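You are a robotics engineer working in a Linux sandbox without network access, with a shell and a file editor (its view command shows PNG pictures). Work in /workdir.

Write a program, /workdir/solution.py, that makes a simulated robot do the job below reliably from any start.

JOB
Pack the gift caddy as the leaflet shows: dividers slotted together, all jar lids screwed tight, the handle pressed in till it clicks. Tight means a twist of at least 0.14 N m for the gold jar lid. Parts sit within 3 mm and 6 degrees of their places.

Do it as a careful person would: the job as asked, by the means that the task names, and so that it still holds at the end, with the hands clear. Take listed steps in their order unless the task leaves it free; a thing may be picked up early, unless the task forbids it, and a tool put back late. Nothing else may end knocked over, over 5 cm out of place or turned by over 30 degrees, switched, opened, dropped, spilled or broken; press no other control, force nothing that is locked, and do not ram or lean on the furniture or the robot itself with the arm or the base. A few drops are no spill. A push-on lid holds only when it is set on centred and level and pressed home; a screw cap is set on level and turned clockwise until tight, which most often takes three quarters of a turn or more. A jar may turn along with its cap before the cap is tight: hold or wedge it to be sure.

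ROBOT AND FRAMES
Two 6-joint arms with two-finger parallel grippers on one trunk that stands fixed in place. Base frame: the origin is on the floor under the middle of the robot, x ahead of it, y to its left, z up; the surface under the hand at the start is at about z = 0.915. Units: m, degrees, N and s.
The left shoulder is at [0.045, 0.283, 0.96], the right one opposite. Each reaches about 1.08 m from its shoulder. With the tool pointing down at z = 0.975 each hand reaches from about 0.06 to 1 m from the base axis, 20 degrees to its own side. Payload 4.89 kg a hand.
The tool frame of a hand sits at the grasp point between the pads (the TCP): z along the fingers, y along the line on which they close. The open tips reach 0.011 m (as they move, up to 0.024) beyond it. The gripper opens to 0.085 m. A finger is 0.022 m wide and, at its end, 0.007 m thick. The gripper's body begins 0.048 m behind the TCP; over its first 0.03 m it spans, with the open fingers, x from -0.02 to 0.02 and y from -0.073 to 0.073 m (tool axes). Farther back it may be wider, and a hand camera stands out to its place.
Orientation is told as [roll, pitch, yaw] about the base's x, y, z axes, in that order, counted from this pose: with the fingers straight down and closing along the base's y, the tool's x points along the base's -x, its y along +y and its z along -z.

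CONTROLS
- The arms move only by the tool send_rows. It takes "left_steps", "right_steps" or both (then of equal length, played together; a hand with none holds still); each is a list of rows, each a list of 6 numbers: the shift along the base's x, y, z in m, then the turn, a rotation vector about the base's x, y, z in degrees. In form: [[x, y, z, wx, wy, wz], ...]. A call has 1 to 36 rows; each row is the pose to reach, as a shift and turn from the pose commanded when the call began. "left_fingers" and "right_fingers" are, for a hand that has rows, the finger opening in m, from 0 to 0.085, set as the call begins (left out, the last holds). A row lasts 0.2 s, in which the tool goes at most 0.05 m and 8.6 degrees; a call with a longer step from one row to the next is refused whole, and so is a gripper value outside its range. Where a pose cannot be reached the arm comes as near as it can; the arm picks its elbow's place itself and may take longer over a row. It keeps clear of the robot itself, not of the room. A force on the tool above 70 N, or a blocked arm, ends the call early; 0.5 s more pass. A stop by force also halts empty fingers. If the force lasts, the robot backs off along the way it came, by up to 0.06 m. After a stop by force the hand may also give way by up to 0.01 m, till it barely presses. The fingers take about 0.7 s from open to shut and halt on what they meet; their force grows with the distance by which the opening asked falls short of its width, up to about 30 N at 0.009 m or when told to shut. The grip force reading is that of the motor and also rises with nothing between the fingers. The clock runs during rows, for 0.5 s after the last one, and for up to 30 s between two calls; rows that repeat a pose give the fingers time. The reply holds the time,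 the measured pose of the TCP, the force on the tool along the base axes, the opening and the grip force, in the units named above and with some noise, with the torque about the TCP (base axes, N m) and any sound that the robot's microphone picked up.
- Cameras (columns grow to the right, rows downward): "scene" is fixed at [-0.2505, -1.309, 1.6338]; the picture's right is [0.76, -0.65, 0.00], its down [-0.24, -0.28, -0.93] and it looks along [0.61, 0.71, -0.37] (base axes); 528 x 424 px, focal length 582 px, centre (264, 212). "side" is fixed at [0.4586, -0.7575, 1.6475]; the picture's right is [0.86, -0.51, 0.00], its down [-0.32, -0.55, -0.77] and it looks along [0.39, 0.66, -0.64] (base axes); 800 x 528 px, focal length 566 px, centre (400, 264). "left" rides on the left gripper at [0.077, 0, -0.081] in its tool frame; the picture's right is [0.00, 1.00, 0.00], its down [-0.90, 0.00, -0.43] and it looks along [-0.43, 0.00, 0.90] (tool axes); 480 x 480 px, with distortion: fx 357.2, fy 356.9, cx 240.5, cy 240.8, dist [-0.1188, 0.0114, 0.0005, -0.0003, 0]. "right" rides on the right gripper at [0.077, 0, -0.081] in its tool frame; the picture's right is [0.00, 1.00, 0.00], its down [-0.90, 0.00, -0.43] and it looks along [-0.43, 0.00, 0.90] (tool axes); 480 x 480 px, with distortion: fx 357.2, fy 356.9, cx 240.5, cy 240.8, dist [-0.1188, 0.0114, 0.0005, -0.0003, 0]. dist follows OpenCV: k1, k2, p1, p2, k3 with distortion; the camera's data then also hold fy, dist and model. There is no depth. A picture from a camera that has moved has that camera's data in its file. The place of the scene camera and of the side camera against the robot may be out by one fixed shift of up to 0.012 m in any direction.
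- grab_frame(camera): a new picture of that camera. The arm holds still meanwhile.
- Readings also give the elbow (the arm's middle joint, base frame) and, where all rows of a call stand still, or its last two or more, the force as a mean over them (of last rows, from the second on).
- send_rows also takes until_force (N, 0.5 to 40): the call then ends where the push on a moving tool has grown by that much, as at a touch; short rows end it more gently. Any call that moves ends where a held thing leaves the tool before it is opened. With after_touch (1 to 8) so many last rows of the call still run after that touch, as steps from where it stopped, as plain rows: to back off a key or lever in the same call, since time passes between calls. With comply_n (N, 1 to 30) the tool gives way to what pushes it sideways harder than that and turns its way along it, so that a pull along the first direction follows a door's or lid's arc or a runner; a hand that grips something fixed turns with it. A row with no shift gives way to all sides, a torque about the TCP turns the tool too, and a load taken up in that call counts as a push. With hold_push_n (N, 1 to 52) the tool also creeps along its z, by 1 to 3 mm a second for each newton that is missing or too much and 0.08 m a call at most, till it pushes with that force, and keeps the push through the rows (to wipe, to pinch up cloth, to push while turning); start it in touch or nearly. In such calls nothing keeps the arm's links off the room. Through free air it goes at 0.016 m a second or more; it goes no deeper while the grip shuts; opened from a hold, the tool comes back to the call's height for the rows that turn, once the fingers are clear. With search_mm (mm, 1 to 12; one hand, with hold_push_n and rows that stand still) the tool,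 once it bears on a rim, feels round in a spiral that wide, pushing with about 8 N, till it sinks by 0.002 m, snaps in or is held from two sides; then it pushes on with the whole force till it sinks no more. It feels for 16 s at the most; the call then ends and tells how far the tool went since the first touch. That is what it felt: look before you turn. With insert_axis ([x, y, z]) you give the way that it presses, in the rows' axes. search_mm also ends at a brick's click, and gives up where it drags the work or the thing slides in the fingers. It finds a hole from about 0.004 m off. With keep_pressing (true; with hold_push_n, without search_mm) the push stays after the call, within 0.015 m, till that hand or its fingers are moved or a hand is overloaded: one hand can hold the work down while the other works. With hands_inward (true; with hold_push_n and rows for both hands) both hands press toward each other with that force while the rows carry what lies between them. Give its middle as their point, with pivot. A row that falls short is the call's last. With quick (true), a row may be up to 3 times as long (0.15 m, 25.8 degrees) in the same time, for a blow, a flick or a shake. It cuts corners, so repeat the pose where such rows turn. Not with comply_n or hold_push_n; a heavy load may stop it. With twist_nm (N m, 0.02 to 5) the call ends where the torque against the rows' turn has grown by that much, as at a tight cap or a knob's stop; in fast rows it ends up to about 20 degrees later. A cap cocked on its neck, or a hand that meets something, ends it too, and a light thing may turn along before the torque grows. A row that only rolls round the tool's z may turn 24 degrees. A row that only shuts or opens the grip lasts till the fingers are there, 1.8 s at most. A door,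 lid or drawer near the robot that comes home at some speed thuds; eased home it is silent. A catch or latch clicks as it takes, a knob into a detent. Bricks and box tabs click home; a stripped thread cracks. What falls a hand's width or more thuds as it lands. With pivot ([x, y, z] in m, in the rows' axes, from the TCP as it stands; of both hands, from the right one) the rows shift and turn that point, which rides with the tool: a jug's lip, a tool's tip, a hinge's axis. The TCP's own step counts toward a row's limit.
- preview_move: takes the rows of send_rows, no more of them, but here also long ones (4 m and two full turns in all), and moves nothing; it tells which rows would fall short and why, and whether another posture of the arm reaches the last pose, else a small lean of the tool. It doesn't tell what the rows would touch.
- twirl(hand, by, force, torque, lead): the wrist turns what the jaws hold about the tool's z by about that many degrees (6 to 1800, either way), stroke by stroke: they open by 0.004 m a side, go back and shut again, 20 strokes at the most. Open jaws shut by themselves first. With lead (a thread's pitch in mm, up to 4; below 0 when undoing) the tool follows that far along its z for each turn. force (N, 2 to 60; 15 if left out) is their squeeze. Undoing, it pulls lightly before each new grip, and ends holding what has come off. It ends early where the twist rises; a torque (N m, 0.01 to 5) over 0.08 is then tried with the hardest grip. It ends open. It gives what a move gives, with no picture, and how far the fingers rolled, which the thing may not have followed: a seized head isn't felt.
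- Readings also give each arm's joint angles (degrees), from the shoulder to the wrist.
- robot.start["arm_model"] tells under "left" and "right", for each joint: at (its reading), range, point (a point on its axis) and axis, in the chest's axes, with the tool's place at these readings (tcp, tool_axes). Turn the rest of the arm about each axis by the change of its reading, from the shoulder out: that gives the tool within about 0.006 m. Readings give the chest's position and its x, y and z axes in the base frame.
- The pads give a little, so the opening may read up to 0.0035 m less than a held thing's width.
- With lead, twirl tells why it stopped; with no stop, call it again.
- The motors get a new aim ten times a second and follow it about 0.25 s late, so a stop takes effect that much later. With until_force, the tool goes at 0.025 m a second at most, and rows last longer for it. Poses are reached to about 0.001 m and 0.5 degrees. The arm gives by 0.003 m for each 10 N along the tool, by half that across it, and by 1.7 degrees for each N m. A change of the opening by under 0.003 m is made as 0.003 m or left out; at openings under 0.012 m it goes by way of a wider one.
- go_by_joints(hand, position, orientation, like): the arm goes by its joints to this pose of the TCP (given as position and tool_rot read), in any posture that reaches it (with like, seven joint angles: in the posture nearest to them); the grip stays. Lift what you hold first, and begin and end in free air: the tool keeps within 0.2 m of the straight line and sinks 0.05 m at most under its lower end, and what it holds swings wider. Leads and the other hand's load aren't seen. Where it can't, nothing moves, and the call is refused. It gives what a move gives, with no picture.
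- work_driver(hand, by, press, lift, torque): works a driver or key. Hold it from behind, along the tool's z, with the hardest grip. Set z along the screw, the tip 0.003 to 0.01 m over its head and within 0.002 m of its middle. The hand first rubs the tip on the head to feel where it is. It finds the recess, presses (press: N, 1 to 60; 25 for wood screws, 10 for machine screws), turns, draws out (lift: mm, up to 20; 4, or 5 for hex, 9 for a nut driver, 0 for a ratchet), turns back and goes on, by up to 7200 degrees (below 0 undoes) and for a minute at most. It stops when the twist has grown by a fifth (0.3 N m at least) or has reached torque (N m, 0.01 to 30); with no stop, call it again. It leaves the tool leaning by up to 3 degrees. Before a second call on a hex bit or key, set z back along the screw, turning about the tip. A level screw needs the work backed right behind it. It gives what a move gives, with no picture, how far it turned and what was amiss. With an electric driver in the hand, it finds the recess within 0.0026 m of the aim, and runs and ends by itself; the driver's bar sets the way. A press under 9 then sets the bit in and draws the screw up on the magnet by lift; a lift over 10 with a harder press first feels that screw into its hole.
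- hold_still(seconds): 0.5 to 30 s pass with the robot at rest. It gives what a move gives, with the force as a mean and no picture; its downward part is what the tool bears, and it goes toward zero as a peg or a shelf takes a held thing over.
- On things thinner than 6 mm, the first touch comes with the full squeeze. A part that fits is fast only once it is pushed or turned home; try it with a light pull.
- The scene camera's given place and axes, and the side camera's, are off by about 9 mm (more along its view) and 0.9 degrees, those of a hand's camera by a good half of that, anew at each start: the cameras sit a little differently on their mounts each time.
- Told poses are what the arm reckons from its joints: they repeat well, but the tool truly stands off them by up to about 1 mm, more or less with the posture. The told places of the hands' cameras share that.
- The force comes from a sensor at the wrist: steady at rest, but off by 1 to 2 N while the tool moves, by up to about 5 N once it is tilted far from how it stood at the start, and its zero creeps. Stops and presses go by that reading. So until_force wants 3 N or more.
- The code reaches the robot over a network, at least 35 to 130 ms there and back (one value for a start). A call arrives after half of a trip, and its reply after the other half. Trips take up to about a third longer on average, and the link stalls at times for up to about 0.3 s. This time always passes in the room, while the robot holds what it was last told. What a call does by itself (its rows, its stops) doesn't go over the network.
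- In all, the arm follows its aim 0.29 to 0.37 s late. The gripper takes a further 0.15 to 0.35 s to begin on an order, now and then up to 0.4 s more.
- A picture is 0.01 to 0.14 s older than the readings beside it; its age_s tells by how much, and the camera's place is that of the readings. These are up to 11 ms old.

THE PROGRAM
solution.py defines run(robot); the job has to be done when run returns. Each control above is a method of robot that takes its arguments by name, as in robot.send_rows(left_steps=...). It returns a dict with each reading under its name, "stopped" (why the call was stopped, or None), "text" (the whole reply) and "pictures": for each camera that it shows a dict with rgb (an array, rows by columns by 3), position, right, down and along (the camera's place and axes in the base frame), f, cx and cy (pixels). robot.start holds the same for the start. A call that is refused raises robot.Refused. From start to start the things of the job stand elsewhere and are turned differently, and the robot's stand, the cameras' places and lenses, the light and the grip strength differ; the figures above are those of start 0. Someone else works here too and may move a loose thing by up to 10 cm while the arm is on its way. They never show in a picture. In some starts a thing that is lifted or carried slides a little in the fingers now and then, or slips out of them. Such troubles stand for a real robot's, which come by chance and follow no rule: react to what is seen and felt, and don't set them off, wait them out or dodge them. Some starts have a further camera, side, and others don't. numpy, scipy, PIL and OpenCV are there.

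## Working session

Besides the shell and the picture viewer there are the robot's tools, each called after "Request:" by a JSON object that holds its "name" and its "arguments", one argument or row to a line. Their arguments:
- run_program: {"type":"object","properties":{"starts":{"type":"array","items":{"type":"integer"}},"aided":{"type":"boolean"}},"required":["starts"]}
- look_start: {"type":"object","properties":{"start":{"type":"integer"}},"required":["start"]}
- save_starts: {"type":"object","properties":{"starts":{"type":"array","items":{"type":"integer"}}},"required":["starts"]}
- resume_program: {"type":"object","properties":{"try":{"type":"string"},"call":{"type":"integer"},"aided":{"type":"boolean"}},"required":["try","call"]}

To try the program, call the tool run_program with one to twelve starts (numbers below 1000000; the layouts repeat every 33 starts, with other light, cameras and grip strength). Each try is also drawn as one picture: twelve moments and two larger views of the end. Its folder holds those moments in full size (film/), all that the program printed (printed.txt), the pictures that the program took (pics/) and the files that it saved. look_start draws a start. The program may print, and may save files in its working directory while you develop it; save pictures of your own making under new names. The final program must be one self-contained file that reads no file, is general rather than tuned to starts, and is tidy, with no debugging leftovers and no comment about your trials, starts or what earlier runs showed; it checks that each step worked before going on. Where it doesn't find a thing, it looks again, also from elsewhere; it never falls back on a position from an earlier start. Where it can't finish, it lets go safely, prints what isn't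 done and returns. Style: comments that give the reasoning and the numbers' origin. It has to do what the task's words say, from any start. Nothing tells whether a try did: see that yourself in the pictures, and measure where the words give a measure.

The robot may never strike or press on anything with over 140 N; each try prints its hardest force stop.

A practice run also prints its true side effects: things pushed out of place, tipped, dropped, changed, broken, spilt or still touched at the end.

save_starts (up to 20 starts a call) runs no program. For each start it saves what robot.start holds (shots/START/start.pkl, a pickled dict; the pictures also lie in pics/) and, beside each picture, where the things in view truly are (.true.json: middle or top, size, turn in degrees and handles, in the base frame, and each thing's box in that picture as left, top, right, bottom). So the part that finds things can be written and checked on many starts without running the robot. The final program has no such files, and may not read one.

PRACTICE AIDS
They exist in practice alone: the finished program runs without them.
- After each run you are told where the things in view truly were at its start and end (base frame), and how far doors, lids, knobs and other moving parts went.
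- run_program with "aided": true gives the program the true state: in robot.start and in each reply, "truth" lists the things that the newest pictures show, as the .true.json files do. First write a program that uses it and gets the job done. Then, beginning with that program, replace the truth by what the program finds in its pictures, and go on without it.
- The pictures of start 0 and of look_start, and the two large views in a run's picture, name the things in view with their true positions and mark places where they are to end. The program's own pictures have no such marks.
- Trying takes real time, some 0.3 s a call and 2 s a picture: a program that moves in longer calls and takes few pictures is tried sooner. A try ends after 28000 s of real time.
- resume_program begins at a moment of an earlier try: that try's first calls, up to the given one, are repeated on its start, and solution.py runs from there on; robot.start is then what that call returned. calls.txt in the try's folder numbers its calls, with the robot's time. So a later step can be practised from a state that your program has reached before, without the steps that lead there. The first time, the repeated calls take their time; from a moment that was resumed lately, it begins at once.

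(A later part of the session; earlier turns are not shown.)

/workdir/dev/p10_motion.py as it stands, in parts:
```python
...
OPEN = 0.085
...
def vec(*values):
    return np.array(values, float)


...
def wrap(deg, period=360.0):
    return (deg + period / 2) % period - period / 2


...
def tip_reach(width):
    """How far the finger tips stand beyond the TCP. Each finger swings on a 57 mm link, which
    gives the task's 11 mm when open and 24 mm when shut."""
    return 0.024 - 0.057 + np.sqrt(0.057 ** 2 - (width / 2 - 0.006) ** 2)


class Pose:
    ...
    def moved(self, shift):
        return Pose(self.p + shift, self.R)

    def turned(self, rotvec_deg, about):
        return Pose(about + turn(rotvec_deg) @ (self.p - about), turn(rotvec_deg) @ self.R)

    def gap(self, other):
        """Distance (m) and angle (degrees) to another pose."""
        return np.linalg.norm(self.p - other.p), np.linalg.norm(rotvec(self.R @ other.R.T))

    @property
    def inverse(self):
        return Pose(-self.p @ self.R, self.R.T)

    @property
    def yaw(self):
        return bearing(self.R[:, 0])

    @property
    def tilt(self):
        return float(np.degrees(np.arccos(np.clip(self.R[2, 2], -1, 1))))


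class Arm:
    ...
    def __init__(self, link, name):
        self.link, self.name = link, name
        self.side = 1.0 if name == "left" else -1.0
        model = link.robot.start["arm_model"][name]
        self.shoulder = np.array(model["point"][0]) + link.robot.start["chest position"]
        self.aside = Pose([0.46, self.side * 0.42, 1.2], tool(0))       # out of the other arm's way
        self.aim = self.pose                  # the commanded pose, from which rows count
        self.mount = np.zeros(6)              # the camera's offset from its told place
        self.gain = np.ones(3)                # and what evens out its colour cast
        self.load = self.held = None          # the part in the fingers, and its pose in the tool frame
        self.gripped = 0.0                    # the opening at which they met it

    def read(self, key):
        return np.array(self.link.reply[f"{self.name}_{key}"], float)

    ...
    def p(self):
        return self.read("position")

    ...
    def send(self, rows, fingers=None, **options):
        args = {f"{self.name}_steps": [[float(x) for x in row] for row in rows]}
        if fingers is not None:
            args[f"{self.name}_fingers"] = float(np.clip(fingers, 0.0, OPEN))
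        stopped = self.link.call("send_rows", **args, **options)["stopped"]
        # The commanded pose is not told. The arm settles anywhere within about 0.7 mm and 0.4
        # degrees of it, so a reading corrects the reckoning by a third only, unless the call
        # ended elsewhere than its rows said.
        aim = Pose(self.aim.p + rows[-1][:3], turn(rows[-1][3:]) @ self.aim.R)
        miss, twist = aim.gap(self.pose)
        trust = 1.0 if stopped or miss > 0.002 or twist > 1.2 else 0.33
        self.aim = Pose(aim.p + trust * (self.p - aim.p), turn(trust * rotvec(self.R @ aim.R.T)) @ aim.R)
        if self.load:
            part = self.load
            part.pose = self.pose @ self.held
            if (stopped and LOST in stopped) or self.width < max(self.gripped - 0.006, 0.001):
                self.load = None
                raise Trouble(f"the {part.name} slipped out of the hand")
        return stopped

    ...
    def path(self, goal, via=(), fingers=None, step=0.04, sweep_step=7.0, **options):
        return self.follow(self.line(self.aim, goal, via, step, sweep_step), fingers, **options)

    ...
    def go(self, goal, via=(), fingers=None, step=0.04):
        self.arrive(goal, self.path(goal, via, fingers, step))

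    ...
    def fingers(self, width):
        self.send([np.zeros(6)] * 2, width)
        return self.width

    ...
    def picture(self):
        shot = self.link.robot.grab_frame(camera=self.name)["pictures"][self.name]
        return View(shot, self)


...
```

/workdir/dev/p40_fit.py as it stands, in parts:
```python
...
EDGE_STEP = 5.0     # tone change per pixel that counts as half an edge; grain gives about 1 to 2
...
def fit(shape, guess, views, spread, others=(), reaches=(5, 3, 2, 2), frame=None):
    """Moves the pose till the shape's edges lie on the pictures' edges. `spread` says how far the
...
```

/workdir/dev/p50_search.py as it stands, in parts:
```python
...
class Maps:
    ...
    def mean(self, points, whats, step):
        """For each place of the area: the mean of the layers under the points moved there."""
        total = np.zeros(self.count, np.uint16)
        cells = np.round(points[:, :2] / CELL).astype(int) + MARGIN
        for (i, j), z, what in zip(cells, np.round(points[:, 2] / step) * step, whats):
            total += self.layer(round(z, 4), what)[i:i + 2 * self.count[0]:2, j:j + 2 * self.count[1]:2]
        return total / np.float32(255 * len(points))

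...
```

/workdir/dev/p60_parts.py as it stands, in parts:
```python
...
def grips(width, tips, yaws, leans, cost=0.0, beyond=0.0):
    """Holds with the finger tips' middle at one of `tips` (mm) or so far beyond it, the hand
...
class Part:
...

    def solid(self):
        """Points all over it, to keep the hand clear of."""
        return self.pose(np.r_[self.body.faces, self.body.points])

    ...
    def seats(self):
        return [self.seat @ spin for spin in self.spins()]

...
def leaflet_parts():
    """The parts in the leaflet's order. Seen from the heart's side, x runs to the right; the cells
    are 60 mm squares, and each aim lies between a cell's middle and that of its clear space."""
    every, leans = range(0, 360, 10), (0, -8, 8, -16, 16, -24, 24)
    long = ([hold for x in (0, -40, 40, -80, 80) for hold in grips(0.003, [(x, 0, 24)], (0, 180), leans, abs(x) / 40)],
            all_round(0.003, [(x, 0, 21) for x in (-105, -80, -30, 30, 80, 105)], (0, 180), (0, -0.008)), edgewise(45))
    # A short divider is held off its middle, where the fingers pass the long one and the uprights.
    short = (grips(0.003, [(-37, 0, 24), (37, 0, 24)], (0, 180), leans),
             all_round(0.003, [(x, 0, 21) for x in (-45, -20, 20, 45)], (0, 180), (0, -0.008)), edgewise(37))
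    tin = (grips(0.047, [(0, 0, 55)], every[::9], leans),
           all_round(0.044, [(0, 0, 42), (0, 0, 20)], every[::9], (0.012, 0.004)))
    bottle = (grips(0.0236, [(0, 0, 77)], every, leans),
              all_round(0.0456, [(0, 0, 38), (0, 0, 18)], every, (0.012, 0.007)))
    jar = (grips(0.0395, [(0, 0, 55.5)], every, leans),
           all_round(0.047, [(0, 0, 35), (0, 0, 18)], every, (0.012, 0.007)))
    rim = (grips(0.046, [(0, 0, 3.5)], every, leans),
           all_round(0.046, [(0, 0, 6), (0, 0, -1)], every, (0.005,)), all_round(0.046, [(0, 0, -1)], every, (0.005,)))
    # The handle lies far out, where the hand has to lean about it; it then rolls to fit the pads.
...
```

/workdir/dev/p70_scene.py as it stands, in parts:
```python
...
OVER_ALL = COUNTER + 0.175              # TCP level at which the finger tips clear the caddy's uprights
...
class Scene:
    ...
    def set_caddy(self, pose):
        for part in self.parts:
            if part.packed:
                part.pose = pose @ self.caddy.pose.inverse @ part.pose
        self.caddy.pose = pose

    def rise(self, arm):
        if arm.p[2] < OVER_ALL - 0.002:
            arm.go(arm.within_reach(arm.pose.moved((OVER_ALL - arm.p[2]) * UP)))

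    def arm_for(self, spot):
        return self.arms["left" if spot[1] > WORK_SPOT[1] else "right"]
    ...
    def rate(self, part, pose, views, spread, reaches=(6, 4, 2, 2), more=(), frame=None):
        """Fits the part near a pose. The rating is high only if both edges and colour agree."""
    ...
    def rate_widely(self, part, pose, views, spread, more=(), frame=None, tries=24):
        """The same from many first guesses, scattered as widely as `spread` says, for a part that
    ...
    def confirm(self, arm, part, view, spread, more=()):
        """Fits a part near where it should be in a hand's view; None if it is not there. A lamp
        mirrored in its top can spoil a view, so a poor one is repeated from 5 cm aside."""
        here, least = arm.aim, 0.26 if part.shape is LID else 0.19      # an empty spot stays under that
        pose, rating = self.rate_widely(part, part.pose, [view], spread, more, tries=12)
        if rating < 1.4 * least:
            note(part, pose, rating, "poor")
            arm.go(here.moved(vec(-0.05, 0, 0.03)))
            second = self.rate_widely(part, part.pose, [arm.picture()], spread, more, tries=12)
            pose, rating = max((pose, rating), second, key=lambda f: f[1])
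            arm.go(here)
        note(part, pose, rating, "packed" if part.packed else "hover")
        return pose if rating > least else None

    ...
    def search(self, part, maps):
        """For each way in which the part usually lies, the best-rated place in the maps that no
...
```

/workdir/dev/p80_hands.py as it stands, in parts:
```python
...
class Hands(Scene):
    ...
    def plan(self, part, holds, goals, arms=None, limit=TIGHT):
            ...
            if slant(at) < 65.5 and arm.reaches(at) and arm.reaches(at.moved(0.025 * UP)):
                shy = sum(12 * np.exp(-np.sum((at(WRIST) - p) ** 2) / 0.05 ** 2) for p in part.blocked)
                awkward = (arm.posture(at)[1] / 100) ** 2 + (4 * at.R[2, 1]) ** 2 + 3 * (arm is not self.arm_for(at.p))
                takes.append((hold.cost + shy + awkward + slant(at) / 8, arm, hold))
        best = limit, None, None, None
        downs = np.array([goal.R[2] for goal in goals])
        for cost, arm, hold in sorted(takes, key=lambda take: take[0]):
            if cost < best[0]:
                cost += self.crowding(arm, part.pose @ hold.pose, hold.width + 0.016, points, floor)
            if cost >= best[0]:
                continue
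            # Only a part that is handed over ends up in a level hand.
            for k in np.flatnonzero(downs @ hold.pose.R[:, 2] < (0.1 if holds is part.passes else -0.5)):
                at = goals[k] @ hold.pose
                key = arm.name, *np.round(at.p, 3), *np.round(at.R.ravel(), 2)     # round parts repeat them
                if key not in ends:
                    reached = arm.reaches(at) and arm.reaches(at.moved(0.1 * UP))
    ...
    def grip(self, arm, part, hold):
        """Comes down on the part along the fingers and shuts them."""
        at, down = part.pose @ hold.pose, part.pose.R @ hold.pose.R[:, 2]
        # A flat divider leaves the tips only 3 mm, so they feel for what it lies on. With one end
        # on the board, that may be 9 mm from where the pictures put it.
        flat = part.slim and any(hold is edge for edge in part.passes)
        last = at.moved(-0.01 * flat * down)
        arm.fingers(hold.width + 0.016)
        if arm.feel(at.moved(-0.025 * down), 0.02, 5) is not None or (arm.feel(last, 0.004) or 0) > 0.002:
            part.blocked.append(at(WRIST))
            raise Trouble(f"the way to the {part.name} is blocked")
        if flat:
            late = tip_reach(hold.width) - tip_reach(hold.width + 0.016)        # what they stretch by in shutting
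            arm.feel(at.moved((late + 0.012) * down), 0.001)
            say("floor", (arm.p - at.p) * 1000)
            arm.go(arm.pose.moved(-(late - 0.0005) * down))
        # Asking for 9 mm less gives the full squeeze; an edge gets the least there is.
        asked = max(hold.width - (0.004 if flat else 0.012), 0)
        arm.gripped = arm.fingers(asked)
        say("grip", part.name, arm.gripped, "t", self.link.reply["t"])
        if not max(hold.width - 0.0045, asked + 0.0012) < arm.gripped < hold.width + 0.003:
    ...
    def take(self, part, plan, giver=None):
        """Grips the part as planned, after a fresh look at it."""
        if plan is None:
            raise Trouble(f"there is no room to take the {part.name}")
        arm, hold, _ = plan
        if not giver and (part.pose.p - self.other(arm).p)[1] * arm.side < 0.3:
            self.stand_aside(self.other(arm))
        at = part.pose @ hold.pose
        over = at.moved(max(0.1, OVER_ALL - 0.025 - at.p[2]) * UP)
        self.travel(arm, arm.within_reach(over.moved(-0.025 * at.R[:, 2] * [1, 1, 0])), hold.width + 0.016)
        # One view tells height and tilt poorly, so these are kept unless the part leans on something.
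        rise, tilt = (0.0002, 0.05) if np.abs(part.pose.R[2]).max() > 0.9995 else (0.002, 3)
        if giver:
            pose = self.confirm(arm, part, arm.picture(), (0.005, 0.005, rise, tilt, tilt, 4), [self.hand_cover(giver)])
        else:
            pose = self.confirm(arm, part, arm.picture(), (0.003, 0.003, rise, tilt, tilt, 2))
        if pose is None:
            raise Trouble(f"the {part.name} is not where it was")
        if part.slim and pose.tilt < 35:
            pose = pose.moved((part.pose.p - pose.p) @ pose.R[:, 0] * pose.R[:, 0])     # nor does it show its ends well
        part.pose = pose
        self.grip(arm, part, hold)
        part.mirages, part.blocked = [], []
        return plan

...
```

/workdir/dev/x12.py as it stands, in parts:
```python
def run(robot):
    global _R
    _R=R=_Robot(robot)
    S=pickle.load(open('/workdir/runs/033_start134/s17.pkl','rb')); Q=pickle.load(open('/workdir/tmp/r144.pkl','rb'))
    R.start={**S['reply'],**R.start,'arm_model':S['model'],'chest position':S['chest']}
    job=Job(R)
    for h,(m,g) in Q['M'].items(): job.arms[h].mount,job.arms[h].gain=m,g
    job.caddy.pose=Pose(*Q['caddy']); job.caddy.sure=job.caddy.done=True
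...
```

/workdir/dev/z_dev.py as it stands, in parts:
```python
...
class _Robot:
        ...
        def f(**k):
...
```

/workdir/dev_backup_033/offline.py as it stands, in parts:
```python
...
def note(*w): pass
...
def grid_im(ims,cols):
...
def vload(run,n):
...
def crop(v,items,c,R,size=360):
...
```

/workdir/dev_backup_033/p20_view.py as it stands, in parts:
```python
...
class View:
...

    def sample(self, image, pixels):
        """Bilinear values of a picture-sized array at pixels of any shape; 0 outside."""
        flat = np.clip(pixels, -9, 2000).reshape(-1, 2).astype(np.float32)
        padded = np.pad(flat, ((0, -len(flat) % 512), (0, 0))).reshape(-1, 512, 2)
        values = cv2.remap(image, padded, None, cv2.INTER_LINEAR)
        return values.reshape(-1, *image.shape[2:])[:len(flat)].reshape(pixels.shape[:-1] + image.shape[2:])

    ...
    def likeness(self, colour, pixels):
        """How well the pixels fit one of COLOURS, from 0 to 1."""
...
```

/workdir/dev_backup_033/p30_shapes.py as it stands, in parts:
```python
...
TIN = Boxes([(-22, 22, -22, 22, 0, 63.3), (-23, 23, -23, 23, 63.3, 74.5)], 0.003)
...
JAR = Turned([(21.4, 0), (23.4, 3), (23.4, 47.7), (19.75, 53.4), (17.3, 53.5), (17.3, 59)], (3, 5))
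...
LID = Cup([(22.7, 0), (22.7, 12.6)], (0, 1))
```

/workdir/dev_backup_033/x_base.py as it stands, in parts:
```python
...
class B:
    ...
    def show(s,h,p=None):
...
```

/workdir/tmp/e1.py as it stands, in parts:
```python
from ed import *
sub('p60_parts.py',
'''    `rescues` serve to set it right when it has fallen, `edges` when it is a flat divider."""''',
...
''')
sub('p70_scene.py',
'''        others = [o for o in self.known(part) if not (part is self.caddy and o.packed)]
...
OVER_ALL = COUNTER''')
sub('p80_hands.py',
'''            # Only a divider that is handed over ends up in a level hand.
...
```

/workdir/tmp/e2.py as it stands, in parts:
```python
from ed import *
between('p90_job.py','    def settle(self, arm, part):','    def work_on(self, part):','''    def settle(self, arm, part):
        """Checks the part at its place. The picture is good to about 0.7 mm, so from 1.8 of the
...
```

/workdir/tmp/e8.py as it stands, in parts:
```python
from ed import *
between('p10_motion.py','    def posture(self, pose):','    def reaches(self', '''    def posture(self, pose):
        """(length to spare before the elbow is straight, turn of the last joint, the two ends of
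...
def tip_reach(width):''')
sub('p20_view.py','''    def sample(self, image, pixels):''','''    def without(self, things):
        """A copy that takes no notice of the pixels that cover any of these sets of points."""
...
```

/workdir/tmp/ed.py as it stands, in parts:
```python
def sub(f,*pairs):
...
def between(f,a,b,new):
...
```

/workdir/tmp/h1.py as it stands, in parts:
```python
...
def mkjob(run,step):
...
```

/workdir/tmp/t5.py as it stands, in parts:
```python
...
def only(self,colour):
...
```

```bash
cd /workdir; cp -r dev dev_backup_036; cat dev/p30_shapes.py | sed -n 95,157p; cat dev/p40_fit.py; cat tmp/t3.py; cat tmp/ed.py
```

```text
        nearest = ((self.middle - points) * ray).sum(1, keepdims=True)
        steps = np.maximum(nearest + np.linspace(-0.6, 0.6, 50) * max(self.height, 0.05), 0.002)
        return self.inside(points[:, None] + steps[..., None] * ray[:, None]).any(1)

    def edges(self, eye):
        points, tangents = [], []
        for k, (r, z) in enumerate(self.outline):
            ring, along = self.ring(r, z, self.spacing)
            facing = [((eye - ring) * np.c_[ring[:, :2] / r * n[0], n[1] + 0 * ring[:, 2]]).sum(1) > 0
                      for n in self.normals[k:k + 2]]
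            keep = (facing[0] | facing[1]) if k in self.marked else (facing[0] ^ facing[1])
            points.append(ring[keep])
            tangents.append(along[keep])
        for (a, b), n in zip(self.strips[1:-1], self.normals[1:-1]):
            # The rays graze a cone where its normal is square to them.
            grazing = (n @ a - n[1] * eye[2]) / (n[0] * np.hypot(eye[0], eye[1]) + 1e-12)
            for sign in (-1, 1) if abs(grazing) < 1 else ():
                out = heading(bearing(eye) + sign * np.degrees(np.arccos(grazing)))
                line = a + (b - a) * self.ticks(a, b, self.spacing)[:, None]
                points.append(line[:, :1] * out + line[:, 1:] * UP)
                tangents.append(np.tile(unit((b - a)[0] * out + (b - a)[1] * UP), (len(line), 1)))
        points, tangents = np.concatenate(points), np.concatenate(tangents)
        shown = ~self.hides(points, eye)
        return points[shown], tangents[shown]


class Cup(Turned):
    """A round shape that is open at its foot, with walls of 1.8 mm. From that side, its inner
    rim and the far edge of its floor show as well."""

    def edges(self, eye):
        points, tangents = super().edges(eye)
        if eye[2] >= 0:
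            return points, tangents
        radius, depth = self.outline[-1] - 0.0018
        floor, along = self.ring(radius, depth, self.spacing)
        mouth = floor + (eye - floor) * depth / (depth - eye[2])
        shown = np.hypot(mouth[:, 0], mouth[:, 1]) < radius - 0.002
        return np.r_[points, floor[shown], floor[shown] * [1, 1, 0]], np.r_[tangents, along[shown], along[shown]]


def mirrored(*boxes):
    """The boxes with their mirror images in x and y, each once."""
    return sorted({(*sorted((a * x0, a * x1)), *sorted((b * y0, b * y1)), z0, z1)
                   for x0, x1, y0, y1, z0, z1 in boxes for a in (-1, 1) for b in (-1, 1)})


# Sizes in mm, measured in rectified hand camera pictures.
CADDY = Boxes(mirrored((-128.6, 128.6, -66.8, 66.8, 0, 8),            # floor
                       (-128.6, 128.6, 60.2, 66.8, 8, 50.3),          # long walls
                       (120.15, 128.6, -60.2, 60.2, 8, 50.3),         # end walls
                       (120.15, 128.6, -16, 16, 50.3, 117.2),         # uprights
                       (120.15, 128.6, 6.4, 16, 117.2, 134.6)))       # their forks
LONG = Boxes(mirrored((-119, 119, -1.5, 1.5, 0, 21), (1.9, 58.1, -1.5, 1.5, 21, 42),
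                      (61.9, 119, -1.5, 1.5, 21, 42)), 0.003)
SHORT = Boxes(mirrored((-59, 59, -1.5, 1.5, 21, 41.8), (2, 59, -1.5, 1.5, 0, 21)), 0.003)
HANDLE = Boxes(mirrored((-130.2, 130.2, -5.8, 5.8, 0.5, 14), (130.2, 134, -10.3, 10.3, 0, 15)), 0.003)
TIN = Boxes([(-22, 22, -22, 22, 0, 63.3), (-23, 23, -23, 23, 63.3, 74.5)], 0.003)
# A jar's clear neck (39.5 mm across, up to 66 mm) hardly shows; the jam inside it does.
JAR = Turned([(21.4, 0), (23.4, 3), (23.4, 47.7), (19.75, 53.4), (17.3, 53.5), (17.3, 59)], (3, 5))
JAR_GLASS = Turned([(23.5, 0), (23.5, 50), (19.75, 54.4), (19.75, 66)], (3,))
BOTTLE = Turned([(20.8, 0), (22.8, 3), (22.8, 51), (10, 70), (10, 76.5), (12, 76.6), (12, 90.3)], (5, 6))
LID = Cup([(22.7, 0), (22.7, 12.6)], (0, 1))

# ---------------------------------------------------------------------------------------------
# Fitting shapes to pictures
# ---------------------------------------------------------------------------------------------

EDGE_STEP = 5.0     # tone change per pixel that counts as half an edge; grain gives about 1 to 2


def in_sight(points, view, others):
    """Which points the view has in its field, and hidden by none of the (shape, pose) pairs."""
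    keep = view.sees(points)
    rays = view.p - points
    rays /= np.linalg.norm(rays, axis=1, keepdims=True)
    for shape, pose in others:
        if shape.inside(pose.local(view.p)):      # the camera's own hand, masked already
            continue
        offset = pose(shape.middle) - points
        near = keep & ((offset ** 2).sum(1) - (offset * rays).sum(1) ** 2 < shape.radius ** 2)
        if near.any():
            keep[near] = ~shape.hides(pose.local(points[near]), pose.local(view.p))
    return keep


def shown_edges(shape, pose, view, others=()):
    """Points and directions, in the shape's frame, of the edges that the view should show."""
    points, tangents = shape.edges(pose.local(view.p))
    keep = in_sight(pose(points), view, others)
    return points[keep], tangents[keep]


def edge_normals(view, points, tangents):
    """Pixels of edge points with the unit vectors along and across the edge in the picture."""
    pixels = view.project(points)
    along = view.project(points + 1e-4 * tangents) - pixels
    along /= np.linalg.norm(along, axis=1, keepdims=True) + 1e-12
    return pixels, along, along[:, ::-1] * [1, -1]


def nearest_edges(view, points, tangents, reach):
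    """Seeks the picture's edge within `reach` pixels across each model edge.
    Gives the pixel found, the direction across the edge and a weight from 0 to 1."""
    pixels, along, across = edge_normals(view, points, tangents)
    offsets = np.arange(-reach - 1, reach + 1.25, 0.5)
    strip = (pixels[:, None, None] + offsets[:, None, None] * across[:, None, None]
             + np.arange(-2, 2.1)[:, None] * along[:, None, None])
    profile = view.sample(view.tones, strip).mean(2)
    strength = np.linalg.norm(profile[:, 2:] - profile[:, :-2], axis=-1)
    middle, offsets = strength[:, 1:-1], offsets[2:-2]
    peaks = (middle >= strength[:, :-2]) & (middle >= strength[:, 2:])
    merit = peaks * np.sqrt(middle) * np.exp(-0.5 * (offsets / (0.8 * reach)) ** 2)
    rows, best = np.arange(len(points)), merit.argmax(1)
    shift = offsets[best] + 0.5 * peak_offset(*[strength[rows, best + k] for k in range(3)])
    found = middle[rows, best] * peaks[rows, best]
    return pixels + shift[:, None] * across, across, found ** 2 / (found ** 2 + EDGE_STEP ** 2)


def varied(pose, frame, x):
    """The pose turned about the frame's axes by x[3:], and shifted along them by x[:3]."""
    return pose.turned(frame.R @ x[3:], frame.p).moved(frame.R @ x[:3])


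def fit(shape, guess, views, spread, others=(), reaches=(5, 3, 2, 2), frame=None):
    """Moves the pose till the shape's edges lie on the pictures' edges. `spread` says how far the
    guess may be off: along each axis of the frame in m, and about each in degrees.
    Gives the pose and the share of its shown edges that the pictures bear out."""
    spread, frame = np.array(spread, float), frame or Pose(guess(shape.middle))
    x, support = np.zeros(6), 0.0

    def posed(x):
        return varied(guess, frame, x)

    for k, reach in enumerate(reaches):
        pose = posed(x)
        if k % 2 == 0:          # what is hidden changes little from one round to the next
            shown = [(view, *shown_edges(shape, pose, view, others)) for view in views]
        seen = [(view, points, *nearest_edges(view, pose(points), tangents @ pose.R.T, reach))
                for view, points, tangents in shown if len(points) >= 5]
        if not seen:
            return guess, 0.0
        weight = np.concatenate([s[4] for s in seen])
        trust = np.concatenate([np.full(len(s[1]), s[0].weight) for s in seen])

        def gaps(x):
            pose = posed(x)
            return np.concatenate([((v.project(pose(q)) - at) * across).sum(1) for v, q, at, across, _ in seen])

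        # The steps are so small that the gaps are linear in them.
        gap, start = gaps(x), x
        slope = np.stack([(gaps(x + step) - gap) / step.sum() for step in np.diag([1e-5] * 3 + [1e-2] * 3)], 1) * spread
        for _ in range(4):
            left = gap + slope @ ((x - start) / spread)
            # Neighbouring edge points err together, so each counts as if good to 2 pixels only.
            w = trust * weight / (1 + (left / (0.25 * reach)) ** 2) / 2.0 ** 2
            x = x - spread * np.linalg.solve(np.einsum("ni,n,nj->ij", slope, w, slope) + np.eye(6),
                                             (w * left) @ slope + x / spread)
        support = float(np.mean(weight * (np.abs(gaps(x)) < 1.2)))
    return posed(x), support



def lengthwise(shape, pose, views, others, span):
    """A fit hardly notices a shift along a long shape, so the edges that run across it are tried
    at every half millimetre within the span."""
    shifts = np.arange(-span, span + 1e-4, 0.0005)
    merit = -np.abs(shifts)         # decides only where none of those edges is in sight
    for view in views:
        points, tangents = shown_edges(shape, pose, view, others)
        across = np.abs(tangents[:, 0]) < 0.5
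        if across.any():
            moved = np.concatenate([points[across] + [shift, 0, 0] for shift in shifts])
            pixels, _, normal = edge_normals(view, pose(moved), np.tile(tangents[across] @ pose.R.T, (len(shifts), 1)))
            ahead, behind = [view.sample(view.tones, pixels + side * normal) for side in (0.5, -0.5)]
            step = ((ahead - behind) ** 2).sum(1)
            merit += view.weight * (step / (step + 4 * EDGE_STEP ** 2)).reshape(len(shifts), -1).sum(1)
    return pose.moved(shifts[merit.argmax()] * pose.R[:, 0])
from h1 import *
import glob,re
def cases():
    for d in sorted(glob.glob('/workdir/runs/031*')+glob.glob('/workdir/runs/033*')+glob.glob('/workdir/runs/026*')):
        run=os.path.basename(d); L=open(d+'/log.txt').read().splitlines()
        i0=[i for i,l in enumerate(L) if '==== step 18 ' in l]
        i1=[i for i,l in enumerate(L) if '==== step 25 ' in l]
        if not i0 or not i1: continue
        seg=L[i0[0]:i1[0]]
        if any('TROUBLE' in l or 'plan' in l for l in seg): continue
        job=mkjob(run,18); V={}
        for l in seg:
            m=re.match(r'#(\d+) packed (.*) r=',l)
            if m and os.path.exists(f'{d}/v{int(m[1]):04d}.pkl'): V[m[2]]=vload(d,int(m[1]))
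        for v in V.values():
            pose,r=job.rate(job.caddy,job.caddy.pose,[v],(0.002, 0.002, 0.0008, 0.1, 0.1, 0.5), (8, 5, 3, 2, 2, 2))
            v.move(job.caddy.pose@pose.inverse)
        yield run,job,V
SP=(0.003, 0.003, 0.001, 0.1, 0.1, 3)
if __name__=='__main__':
  out=[]
  for run,job,V in cases():
    row=[]
    for part in job.parts:
        if part.name in V:
            ref,r=job.rate_widely(part,part.pose,list(V.values()),SP,tries=6)
            e=[]
            for k in range(4):
                prior=ref.moved(np.r_[np.random.default_rng(k).normal(size=2)*0.0007,0])
                p,r1=job.rate_widely(part,prior,[V[part.name]],SP,tries=12)
                q,r2=job.rate(part,prior,[V[part.name]],0.6*vec(*SP),(3,2,2))
                e.append([np.linalg.norm((x.p-ref.p)[:2])*1000 for x in (p,q)])
            out.append((part.name.split()[-1] if 'lid' not in part.name else 'lid',*np.max(e,0)))
            row.append(f'{part.name[:5]} {out[-1][1]:.1f}/{out[-1][2]:.1f}')
    print(run,' '.join(row),flush=True)
def sub(f,*pairs):
    f='/workdir/dev/'+f; s=open(f).read()
    for a,b in zip(pairs[::2],pairs[1::2]):
        assert a in s,(f,a[:60]); s=s.replace(a,b)
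    open(f,'w').write(s)
def between(f,a,b,new):
    f='/workdir/dev/'+f; s=open(f).read(); i=s.index(a); j=s.index(b,i+1) if b else len(s)
    open(f,'w').write(s[:i]+new+s[j:])
```

```bash
cd /workdir; cat dev/z_dev.py; cat sum.sh lg.sh; df -h /workdir | tail -1; du -sh runs
```

```text
# ---- development wrapper ----
MAXT=12
import pickle, os, time, traceback, copyreg
np.set_printoptions(precision=4, suppress=True, linewidth=170)
class _Robot:
    def __init__(s, r): s.r=r; s.start=r.start; s.Refused=r.Refused; s.n=0; s.truth={}; s.take(r.start)
    def take(s, rep):
        if 'truth' in rep: s.truth=rep['truth']
    def __getattr__(s, name):
        def f(**k):
            s.n+=1; rep=getattr(s.r,name)(**k); s.take(rep)
            _C.write(f"#{s.n} {name} { {a:(len(b) if 'steps' in a else b) for a,b in k.items()} }\n{rep.get('text','')[:1500]}\n"); _C.flush()
            if rep.get('stopped'): say('  STOP', rep['stopped'][:200])
            for l in rep.get('text','').splitlines():
                if any(w in l.lower() for w in ('sound','heard')): say('  SOUND', l[:200])
            return rep
        return f
_L=open('log.txt','w'); _C=open('replies.txt','w'); _R=None
_T=[0,0]; MAXP=6
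class _Skip(Exception): pass
def say(*w):
    if w[0] is None: return
    if isinstance(w[0],tuple): w=w[0]
    if w[0]=='TROUBLE' and 'ValueError' in w[1]: _L.write(traceback.format_exc()[-1500:])
    if w[0]=='TROUBLE' and '(test)' not in str(w[1]):
        _T[0]+=1; _T[1]+=1
        if _T[1]>MAXP: _L.write('SKIP '+str(w)+'\n'); _L.flush(); raise _Skip()
        if _T[0]>MAXT: _L.write('ABORT '+str(w)+'\n'); _L.flush(); raise RuntimeError('too many troubles')
    _L.write(f"#{_R.n} "+' '.join(f'{x:.4f}' if isinstance(x,float) else str(x) for x in w)+'\n'); _L.flush()
_KEY={'lid':'lid','cocoa':'cocoa','tea':'tea t','long':'long','short':'short'}
def note(part,pose,rating,tag=''):
    if pose is None: return say(tag,part.name,'none')
    k=part.name.split()[0]; c=pose(part.shape.middle); err=''
    ts=[t for t in _R.truth if _KEY.get(k,k) in t['name']]
    if ts:
        t=min(ts,key=lambda t:np.linalg.norm(c[:2]-t['centre'][:2]))
        err=f"err {np.round((c-t['centre'])*1000,1)} {wrap(pose.yaw-t['yaw'],part.period or 360):.1f} tilt {t['tilt']}"
    say(tag,part.name,f'r={rating:.2f}',np.round(pose.p,4),f'{pose.yaw:.1f} t{pose.tilt:.1f}',err)
def lidnote(c):
    say('   ',*[f"{t['name'][:9]} {np.round((t['centre']-c)*1000)} y{t['yaw']} t{t['tilt']}" for t in _R.truth if ('jar' in t['name']) and np.linalg.norm(c[:2]-t['centre'][:2])<.02])
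def _picture(self):
    shot=self.link.robot.grab_frame(camera=self.name)["pictures"][self.name]
    pickle.dump(dict(shot=shot,p=self.p,R=self.R,width=self.width,arm=self.name,mount=self.mount,gain=self.gain,truth=_R.truth),open(f'v{_R.n:04d}.pkl','wb'))
    return View(shot,self)
Arm.picture=_picture
Arm.force=property(lambda s:s.read('wrist_force')); Arm.torque=property(lambda s:s.read('ft_torque'))
DROPS={}
_follow=Arm.follow
def _follow2(self,poses,fingers=None,**o):
    part=self.load
    if part is not None and DROPS.get(part.name) and len(poses)>14 and not o:
        f=DROPS[part.name].pop(0)
        if f is not None:
            k=int(f*len(poses)) if f>=0 else len(poses)+int(f); k=max(k,5)
            _follow(self,poses[:k-3]); self.load=None; w=self.width
            _follow(self,poses[k-3:k+1],w+0.012); part.pose=self.pose@self.held; self.fingers(0)
            raise Trouble(f'the {part.name} was dropped (test) at {k}/{len(poses)}')
    return _follow(self,poses,fingers,**o)
Arm.follow=_follow2
def _state(job):
    return dict(arms={n:(a.mount,a.gain) for n,a in job.arms.items()},model=job.link.robot.start['arm_model'],chest=job.link.robot.start['chest position'],
                parts=[{k:((v.p,v.R) if isinstance(v,Pose) else v) for k,v in vars(p).items() if k in('pose','packed','done','turned','tight','sure')} for p in [job.caddy,*job.parts]],reply={k:v for k,v in job.link.reply.items() if k!='pictures'})
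def run(robot):
    global _R
    _R=R=_Robot(robot); first=0
    if RESUME:
        S=pickle.load(open(RESUME,'rb')); R.start={**S['reply'],**R.start,'arm_model':S['model'],'chest position':S['chest']}; R.n=S['n']; first=S['step']
    job=Job(R)
    if RESUME:
        for n,(m,g) in S['arms'].items(): job.arms[n].mount,job.arms[n].gain=m,g
        for p,d in zip([job.caddy,*job.parts],S['parts']):
            p.sure=d['pose'] is not None
            for k,v in d.items(): setattr(p,k,Pose(*v) if k=='pose' and v is not None else v)
    try:
        for i,step in enumerate([lambda: job.persist(job.begin),*[lambda p=p: job.attempt(p) for p in job.sequence()],job.end]):
            if i<first: continue
            if i>=LAST: break
            pickle.dump({**_state(job),'n':R.n,'step':i},open(f's{i}.pkl','wb')); say('==== step',i,'t',job.link.reply.get('t'),'cpu',round(time.process_time()))
            _T[1]=0
            try: step()
            except _Skip: job.free_hands()
    except Exception:
        say(traceback.format_exc()[-900:]); print(traceback.format_exc()[-200:])
#!/bin/bash
# sum.sh RUN : troubles and the lowest ratings of each try
for d in /workdir/runs/$1*; do echo "== $(basename $d) $(grep -c . $d/log.txt) lines; $(tail -1 $d/calls.txt); $(cat $d/printed.txt | tail -1 | cut -c1-200)"; grep -e TROUBLE -e SKIP -e ABORT -e Error -e 'heard: [^s]' $d/log.txt | cut -c1-130; done
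#!/bin/bash
cat /workdir/runs/$1*/log.txt | grep -v -e 'side caddy' -e 'own caddy' -e 'force on the tool changed' -e ' miss ' | cut -c1-${2:-150}
/dev/vda        252G  8.6G   73G  11% /
7.0G	runs
```

```bash
cd /workdir/tmp; cat > e40.py <<'EOF'
from ed import *
sub('p20_view.py','''    def sample(self, image, pixels):''','''    def only(self, colour):
        """A copy whose only edges are the borders of a colour. A full step counts as a plain edge."""
        view, (rows, columns) = copy.copy(self), np.indices(self.rgb.shape[:2])
        shown = 5 * EDGE_STEP * self.likeness(colour, np.dstack([columns, rows]))
        view.tones = np.dstack([shown] * 3).astype(np.float32)
        return view

    def sample(self, image, pixels):''')
between('p70_scene.py','''        here, least = arm.aim, 0.26''','''        note(part, pose, rating, "packed" if''','''        def fitted(view):
            # In a cell, the walls' edges run close beside those of a tin or a lid, but lack its colour.
            view = view.only(part.colour) if part.packed and part.shape in (TIN, LID) else view
            return self.rate_widely(part, part.pose, [view], spread, more, tries=12)

        here, least = arm.aim, 0.26 if part.shape is LID else 0.19      # an empty spot stays under that
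        pose, rating = fitted(view)
        if rating < 1.4 * least:
            note(part, pose, rating, "poor")
            arm.go(here.moved(vec(-0.05, 0, 0.03)))
            pose, rating = max((pose, rating), fitted(arm.picture()), key=lambda f: f[1])
            arm.go(here)
''')
sub('p60_parts.py','''    def solid(self):''','''    @property
    def gape(self):
        """How much wider than a hold the fingers open to come down on it. At its seat it is known
        to 1 mm, and the next part is only 14 mm away."""
        return 0.009 if self.packed else 0.016

    def solid(self):''',
'''    tin = (grips(0.047, [(0, 0, 55)], every[::9], leans),''','''    # Between packed neighbours, a tin is held so high that only the thin ends of the fingers pass them.
    tin = (grips(0.047, [(0, 0, 55)], every[::9], leans) + grips(0.047, [(0, 0, 66.5)], every[::9], (0,), 2),''')
sub('p80_hands.py','part.pose @ hold.pose, hold.width + 0.016, points','part.pose @ hold.pose, hold.width + part.gape, points',
'arm.fingers(hold.width + 0.016)','arm.fingers(hold.width + part.gape)',
'tip_reach(hold.width + 0.016)  ','tip_reach(hold.width + part.gape)  ',
'[1, 1, 0])), hold.width + 0.016)','[1, 1, 0])), hold.width + part.gape)')
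sub('p10_motion.py','''        self.gripped = 0.0                    # the opening at which they met it
''','''        self.gripped = 0.0                    # the opening at which they met it
        self.asked = OPEN                     # the opening last asked for
''','''            args[f"{self.name}_fingers"] = float(np.clip(fingers, 0.0, OPEN))''','''            args[f"{self.name}_fingers"] = self.asked = float(np.clip(fingers, 0.0, OPEN))''')
sub('p90_job.py','''                if arm.p[2] < OVER_ALL - 0.002:
                    arm.fingers(arm.width + 0.007)
                    self.rise(arm)
''','''                if arm.width > arm.asked + 0.0015:      # else opening would only shove what is beside them
                    arm.fingers(arm.width + 0.007)
                self.rise(arm)
''')
EOF
python e40.py; cd ..; grep -n "0.016" dev/p80_hands.py dev/p90_job.py; ./build.sh final; python tmp/lint.py; cat tmp/h1.py; cat dev/offline.py | head -60
```

```text
dev/p80_hands.py:100:            poses += arm.line(a, b, step=0.016) if steep or a.gap(b)[1] > 8 or a.gap(b)[0] > 0.04 else [b]
unused top run
import sys; sys.path.insert(0,'/workdir/dev')
from offline import *
def mkjob(run,step):
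    S=pickle.load(open(f'/workdir/runs/{run}/s{step}.pkl','rb'))
    R=types.SimpleNamespace(start={**S['reply'],'arm_model':S['model'],'chest position':S['chest']})
    job=Job(R)
    for n,(m,g) in S['arms'].items(): job.arms[n].mount,job.arms[n].gain=m,g
    for p,d in zip([job.caddy,*job.parts],S['parts']):
        for k,v in d.items(): setattr(p,k,Pose(*v) if k=='pose' and v is not None else v)
    return job
if __name__=='__main__':
    job=mkjob('021_start4',4); part=job.parts[2]
    part.pose=Pose([0.64,0.2301,1.0902],about_z(90))
    for yaw in (90,-90):
        part.pose=Pose([0.64,0.2301,1.0902],about_z(yaw))
        near=part.pose.local(vec(0.6191, 0.193, 1.111))[0]
        hs=[h for h in part.holds if h.pose.p[0]*np.sign(near)<-0.02]
        for h in hs:
            at=part.pose@h.pose; a=job.arms['right']
            print(yaw,at.p,np.round(np.r_[yaw_and_lean(at.R)]),a.posture(at),[np.round(a.posture(job.caddy.pose@s@h.pose),2) for s in part.seats()])
import pickle,glob,os,sys,time,types
src=''.join(open(f).read() for f in sorted(glob.glob('/workdir/dev/p[0-9]*.py')))
exec(compile(src,'parts','exec'))
def say(*w): pass
def note(*w): pass
np.set_printoptions(precision=4,suppress=True,linewidth=170)
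def load(run): return pickle.load(open(run+'/data.pkl','rb'))
def mkview(d,mount=None,gain=np.ones(3)):
    arm=types.SimpleNamespace(p=d['p'],R=d['R'],width=d['width'],gain=gain,mount=np.zeros(6) if mount is None else mount)
    return View(d['shot'],arm)
def mounts(run):
    f=run+'/mounts.pkl'
    if not os.path.exists(f):
        S=load(run)['shots']
        pickle.dump({h:solve_mount([mkview(S[f'{h[0]}cal{i}']) for i in range(5)])[0] for h in('left','right')},open(f,'wb'))
    return pickle.load(open(f,'rb'))
def views(run):
    D=load(run); M=mounts(run)
    G={h:counter_gain([mkview(D['shots'][f'{h[0]}cal{i}'],M[h]) for i in range(5)]) for h in M}
    return {k:mkview(d,M[d['arm']],G[d['arm']]) for k,d in D['shots'].items()},D['truth']
def bgr(v,sc=1): return cv2.resize(np.ascontiguousarray(v.rgb[...,::-1].astype(np.uint8)),None,fx=sc,fy=sc,interpolation=cv2.INTER_CUBIC)
def dots(im,px,col,sc=1,r=1):
    for u,w in np.reshape(px,(-1,2)):
        if abs(u)<5000 and abs(w)<5000: cv2.circle(im,(int((u+.5)*sc*16-8),int((w+.5)*sc*16-8)),int(r*16),col,-1,cv2.LINE_AA,4)
def grid_im(ims,cols):
    ims=list(ims); H=max(i.shape[0] for i in ims); W=max(i.shape[1] for i in ims)
    ims=[cv2.copyMakeBorder(i,0,H-i.shape[0],0,W-i.shape[1],cv2.BORDER_CONSTANT) for i in ims]
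    while len(ims)%cols: ims.append(ims[0]*0)
    return np.vstack([np.hstack(ims[i:i+cols]) for i in range(0,len(ims),cols)])
def ortho(v,o,ex,ey,xr,yr,s=5,step=10):
    """rectify onto plane o+a*ex+b*ey, ranges in mm, b upward"""
    a=np.arange(xr[0],xr[1],1/s); b=np.arange(yr[1],yr[0],-1/s); A,B=np.meshgrid(a,b)
    P=o+A[...,None]/1000*np.array(ex)+B[...,None]/1000*np.array(ey)
    px=v.project(P).astype(np.float32)
    im=cv2.remap(v.rgb.astype(np.float32),px,None,cv2.INTER_CUBIC)[...,::-1].clip(0,255).astype(np.uint8).copy()
    for x in range(int(np.ceil(xr[0]/step))*step,int(xr[1]),step):
        for y in range(int(np.ceil(yr[0]/step))*step,int(yr[1]),step):
            cv2.circle(im,(int(round((x-xr[0])*s)),int(round((yr[1]-y)*s))),1,(255,255,0),-1)
        cv2.putText(im,str(x),(int((x-xr[0])*s)-8,im.shape[0]-3),0,.35,(255,255,255),1)
    for y in range(int(np.ceil(yr[0]/step))*step,int(yr[1]),step): cv2.putText(im,str(y),(0,int((yr[1]-y)*s)+3),0,.35,(255,255,255),1)
    return im
def vload(run,n):
    d=pickle.load(open(f'{run}/v{n:04d}.pkl','rb')); v=mkview(d,d['mount'],d['gain']); v.truth=d['truth']; v.arm=d['arm']; return v
def rot(im): return np.ascontiguousarray(im[::-1,::-1])
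def overlay(v,items,sc=1.5):
    im=bgr(v,sc)
    for sh,P in items: dots(im,v.project(P(shown_edges(sh,P,v)[0])),(0,255,255),sc,.8)
    return rot(im)
def crop(v,items,c,R,size=360):
    u,w=v.project(c); k=size/2/R
    M=np.float32([[-k,0,size/2+k*u],[0,-k,size/2+k*w]])
    im=cv2.warpAffine(v.rgb[...,::-1].astype(np.uint8).copy(),M,(size,size),flags=cv2.INTER_CUBIC)
    for sh,P in items: dots(im,v.project(P(shown_edges(sh,P,v)[0]))@M[:,:2].T+M[:,2],(255,255,0),1,1)
    return im
KEY={'lid':'lid','cocoa':'cocoa','tea':'tea t','long':'long','short':'short'}
def truth_of(part,truth):
    k=part.name.split()[0]; return [t for t in truth if KEY.get(k,k) in t['name']]
def true_pose(part,t):
    R=about_z(t['yaw']); mid=np.array([0,0,.033]) if part.shape is JAR else np.array([0,0,.068]) if part.shape is CADDY else part.shape.middle
    return Pose(np.array(t['centre'])-R@mid,R)
```

```bash
cd /workdir/tmp; cat > t6.py <<'EOF'
from h1 import *
import glob,re
SP=(0.003, 0.003, 0.001, 0.1, 0.1, 3)
out={}
for d in sorted(glob.glob('/workdir/runs/031*')+glob.glob('/workdir/runs/033*')+glob.glob('/workdir/runs/026*')):
    run=os.path.basename(d); step=0
    for l in open(d+'/log.txt').read().splitlines():
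        m=re.search(r'==== step (\d+)',l)
        if m: step=int(m[1])
        m=re.match(r'#(\d+) packed (.*) r=',l)
        if not m or not os.path.exists(f'{d}/v{int(m[1]):04d}.pkl') or not os.path.exists(f'{d}/s{step+1}.pkl'): continue
        job=mkjob(run,step+1); part=[p for p in job.parts if p.name==m[2]][0]
        if part.shape not in (TIN,LID,JAR) or not part.packed: continue
        v=vload(d,int(m[1]))
        pose,r=job.rate(job.caddy,job.caddy.pose,[v],(0.002, 0.002, 0.0008, 0.1, 0.1, 0.5), (8, 5, 3, 2, 2, 2)); job.set_caddy(pose)
        if part.shape is JAR:
            lid=[p for p in job.parts if p.jar is part][0]; lid.pose=job.caddy.pose@lid.seat
            a=job.rate_widely(lid,lid.pose,[v],SP,tries=12); b=job.rate_widely(lid,lid.pose,[v.only('gold')],SP,tries=12)
            out.setdefault('nolid '+part.name,[]).append((a[1],b[1],0,0)); continue
        seat=min((job.caddy.pose@s for s in part.seats()),key=lambda s:s.gap(part.pose)[1])
        a=job.rate_widely(part,seat,[v],SP,tries=12); b=job.rate_widely(part,seat,[v.only(part.colour)],SP,tries=12)
        out.setdefault(part.name+(' again' if step>17 else ''),[]).append((a[1],b[1],*[1000*np.linalg.norm((x[0].p-seat.p)[:2]) for x in (a,b)],*[abs(wrap(x[0].yaw-seat.yaw,90)) for x in (a,b)]))
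for k,a in out.items():
    a=np.array(a); print(k,len(a),'min',np.round(a[:,:2].min(0),2),'max',np.round(a.max(0),2),'mean',np.round(a.mean(0),2))
EOF
time python t6.py
```

```text
cocoa tin 18 min [0.48 0.27] max [0.88 0.82 4.75 1.51 1.16 0.82] mean [0.63 0.56 1.3  0.77 0.37 0.29]
tea tin 18 min [0.45 0.17] max [0.8  0.85 2.17 1.76 1.11 0.52] mean [0.62 0.49 1.06 0.79 0.34 0.28]
nolid strawberry jar 16 min [0. 0.] max [0. 0. 0. 0.] mean [0. 0. 0. 0.]
nolid apricot jar 17 min [0. 0.] max [0.05 0.   0.   0.  ] mean [0.03 0.   0.   0.  ]
nolid blueberry jar 17 min [0. 0.] max [0.01 0.   0.   0.  ] mean [0. 0. 0. 0.]
nolid mint jar 16 min [0. 0.] max [0.11 0.   0.   0.  ] mean [0.05 0.   0.   0.  ]
lid 1 42 min [0.25 0.68] max [0.86 0.92 4.88 5.13 5.88 1.09] mean [0.63 0.81 1.58 1.73 1.13 0.05]
lid 2 46 min [0.23 0.49] max [0.79 0.92 5.21 6.29 5.88 5.88] mean [0.61 0.8  1.71 1.85 1.12 0.18]
lid 3 44 min [0.34 0.64] max [0.8  0.94 5.06 5.04 5.88 4.54] mean [0.63 0.84 1.89 1.77 0.89 0.15]
lid 4 44 min [0.26 0.54] max [0.88 0.89 6.9  7.28 5.88 5.88] mean [0.59 0.73 2.01 1.91 1.63 0.28]
cocoa tin again 22 min [0.41 0.36] max [0.81 0.92 1.73 1.38 1.17 0.67] mean [0.65 0.58 1.07 0.83 0.25 0.22]
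tea tin again 19 min [0.38 0.39] max [0.82 0.8  2.23 1.85 0.83 0.67] mean [0.67 0.58 1.17 0.93 0.27 0.22]
lid 1 again 17 min [0.5  0.78] max [0.91 0.91 2.23 2.47 4.53 0.  ] mean [0.67 0.86 1.1  1.12 0.61 0.  ]
lid 2 again 17 min [0.45 0.67] max [0.87 0.92 2.02 1.88 4.54 0.  ] mean [0.63 0.82 0.96 1.07 0.71 0.  ]
lid 3 again 19 min [0.52 0.63] max [0.76 0.94 2.06 2.08 1.98 0.  ] mean [0.65 0.87 1.21 1.12 0.45 0.  ]
real	6m21.133s
user	5m36.209s
sys	0m3.147s
```

```bash
cd /workdir/tmp; cat > t7.py <<'EOF'
from h1 import *
import glob,re
SP=(0.003, 0.003, 0.001, 0.1, 0.1, 3)
ims=[]
for d in sorted(glob.glob('/workdir/runs/031*')+glob.glob('/workdir/runs/033*')+glob.glob('/workdir/runs/026*')):
    run=os.path.basename(d); step=0
    for l in open(d+'/log.txt').read().splitlines():
        m=re.search(r'==== step (\d+)',l)
        if m: step=int(m[1])
        m=re.match(r'#(\d+) packed (.* tin) r=',l)
        if not m or step>17 or not os.path.exists(f'{d}/s{step+1}.pkl'): continue
        job=mkjob(run,step+1); part=[p for p in job.parts if p.name==m[2]][0]
        v=vload(d,int(m[1]))
        pose,r=job.rate(job.caddy,job.caddy.pose,[v],(0.002, 0.002, 0.0008, 0.1, 0.1, 0.5), (8, 5, 3, 2, 2, 2)); job.set_caddy(pose)
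        w=v.only(part.colour)
        b=job.rate(part,part.pose,[w],0.6*vec(*SP),(8,5,3,2))
        if b[1]<0.36:
            print(run,m[1],part.name,round(b[1],2))
            c=b[0](part.shape.middle)
            w.rgb=np.uint8(w.tones*10)
            ims.append((b[1],crop(v,[(TIN,b[0])],c,90,240),crop(w,[],c,90,240)))
ims.sort(key=lambda x:x[0])
cv2.imwrite('a.png',grid_im([i for x in ims[:6] for i in x[1:]],4))
EOF
time python t7.py
```

```text
026_start109 180 cocoa tin 0.29
026_start109 200 tea tin 0.25
031_start115 190 cocoa tin 0.28
031_start115 209 tea tin 0.19
031_start117 201 tea tin 0.29
033_start132 170 cocoa tin 0.26
033_start132 182 cocoa tin 0.27
033_start132 202 tea tin 0.24
real	0m22.777s
user	0m20.908s
sys	0m0.240s
```

View /workdir/tmp/a.png

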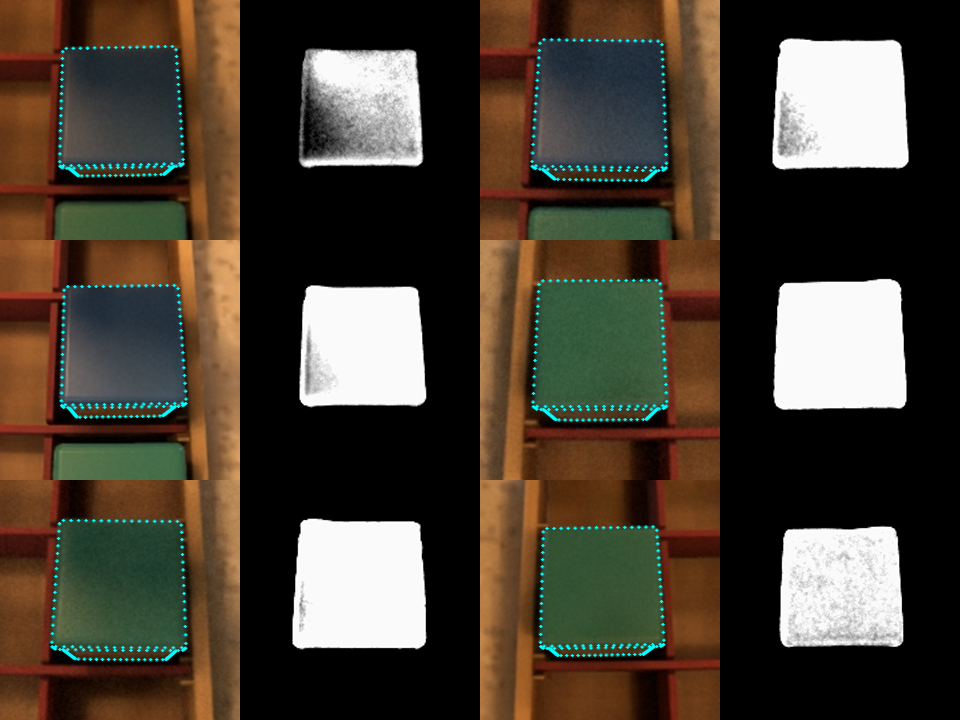

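```bash
cd /workdir/tmp; cat > e41.py <<'EOF'
from ed import *
between('p70_scene.py','''        def fitted(view):''','''        here, least = arm.aim, 0.26''','''        def fitted(view):
            pose, rating = self.rate_widely(part, part.pose, [view], spread, more, tries=12)
            if part.packed and part.shape in (TIN, LID):
                # In a cell, the walls' edges run close beside its own and can mislead the fit. They
                # lack its colour, whose border gives the place wherever two fifths of it show.
                bordered = self.rate_widely(part, part.pose, [view.only(part.colour)], spread, more, tries=12)
                if bordered[1] > 0.4 ** 2:
                    pose, rating = bordered[0], max(rating, bordered[1])
            return pose, rating

''')
EOF
python e41.py; cd ..; cp dev/x12.py tmp/x12a.py; echo "CASES=[(4,(-1.3,2.5)),(5,(2.8,0.5)),(14,(0.5,-2.9)),(7,(2.9,0)),(13,(2.9,0))]" >> tmp/x12a.py; ./build.sh 99 "" tmp/x12a.py
```

```text
(no output)
```

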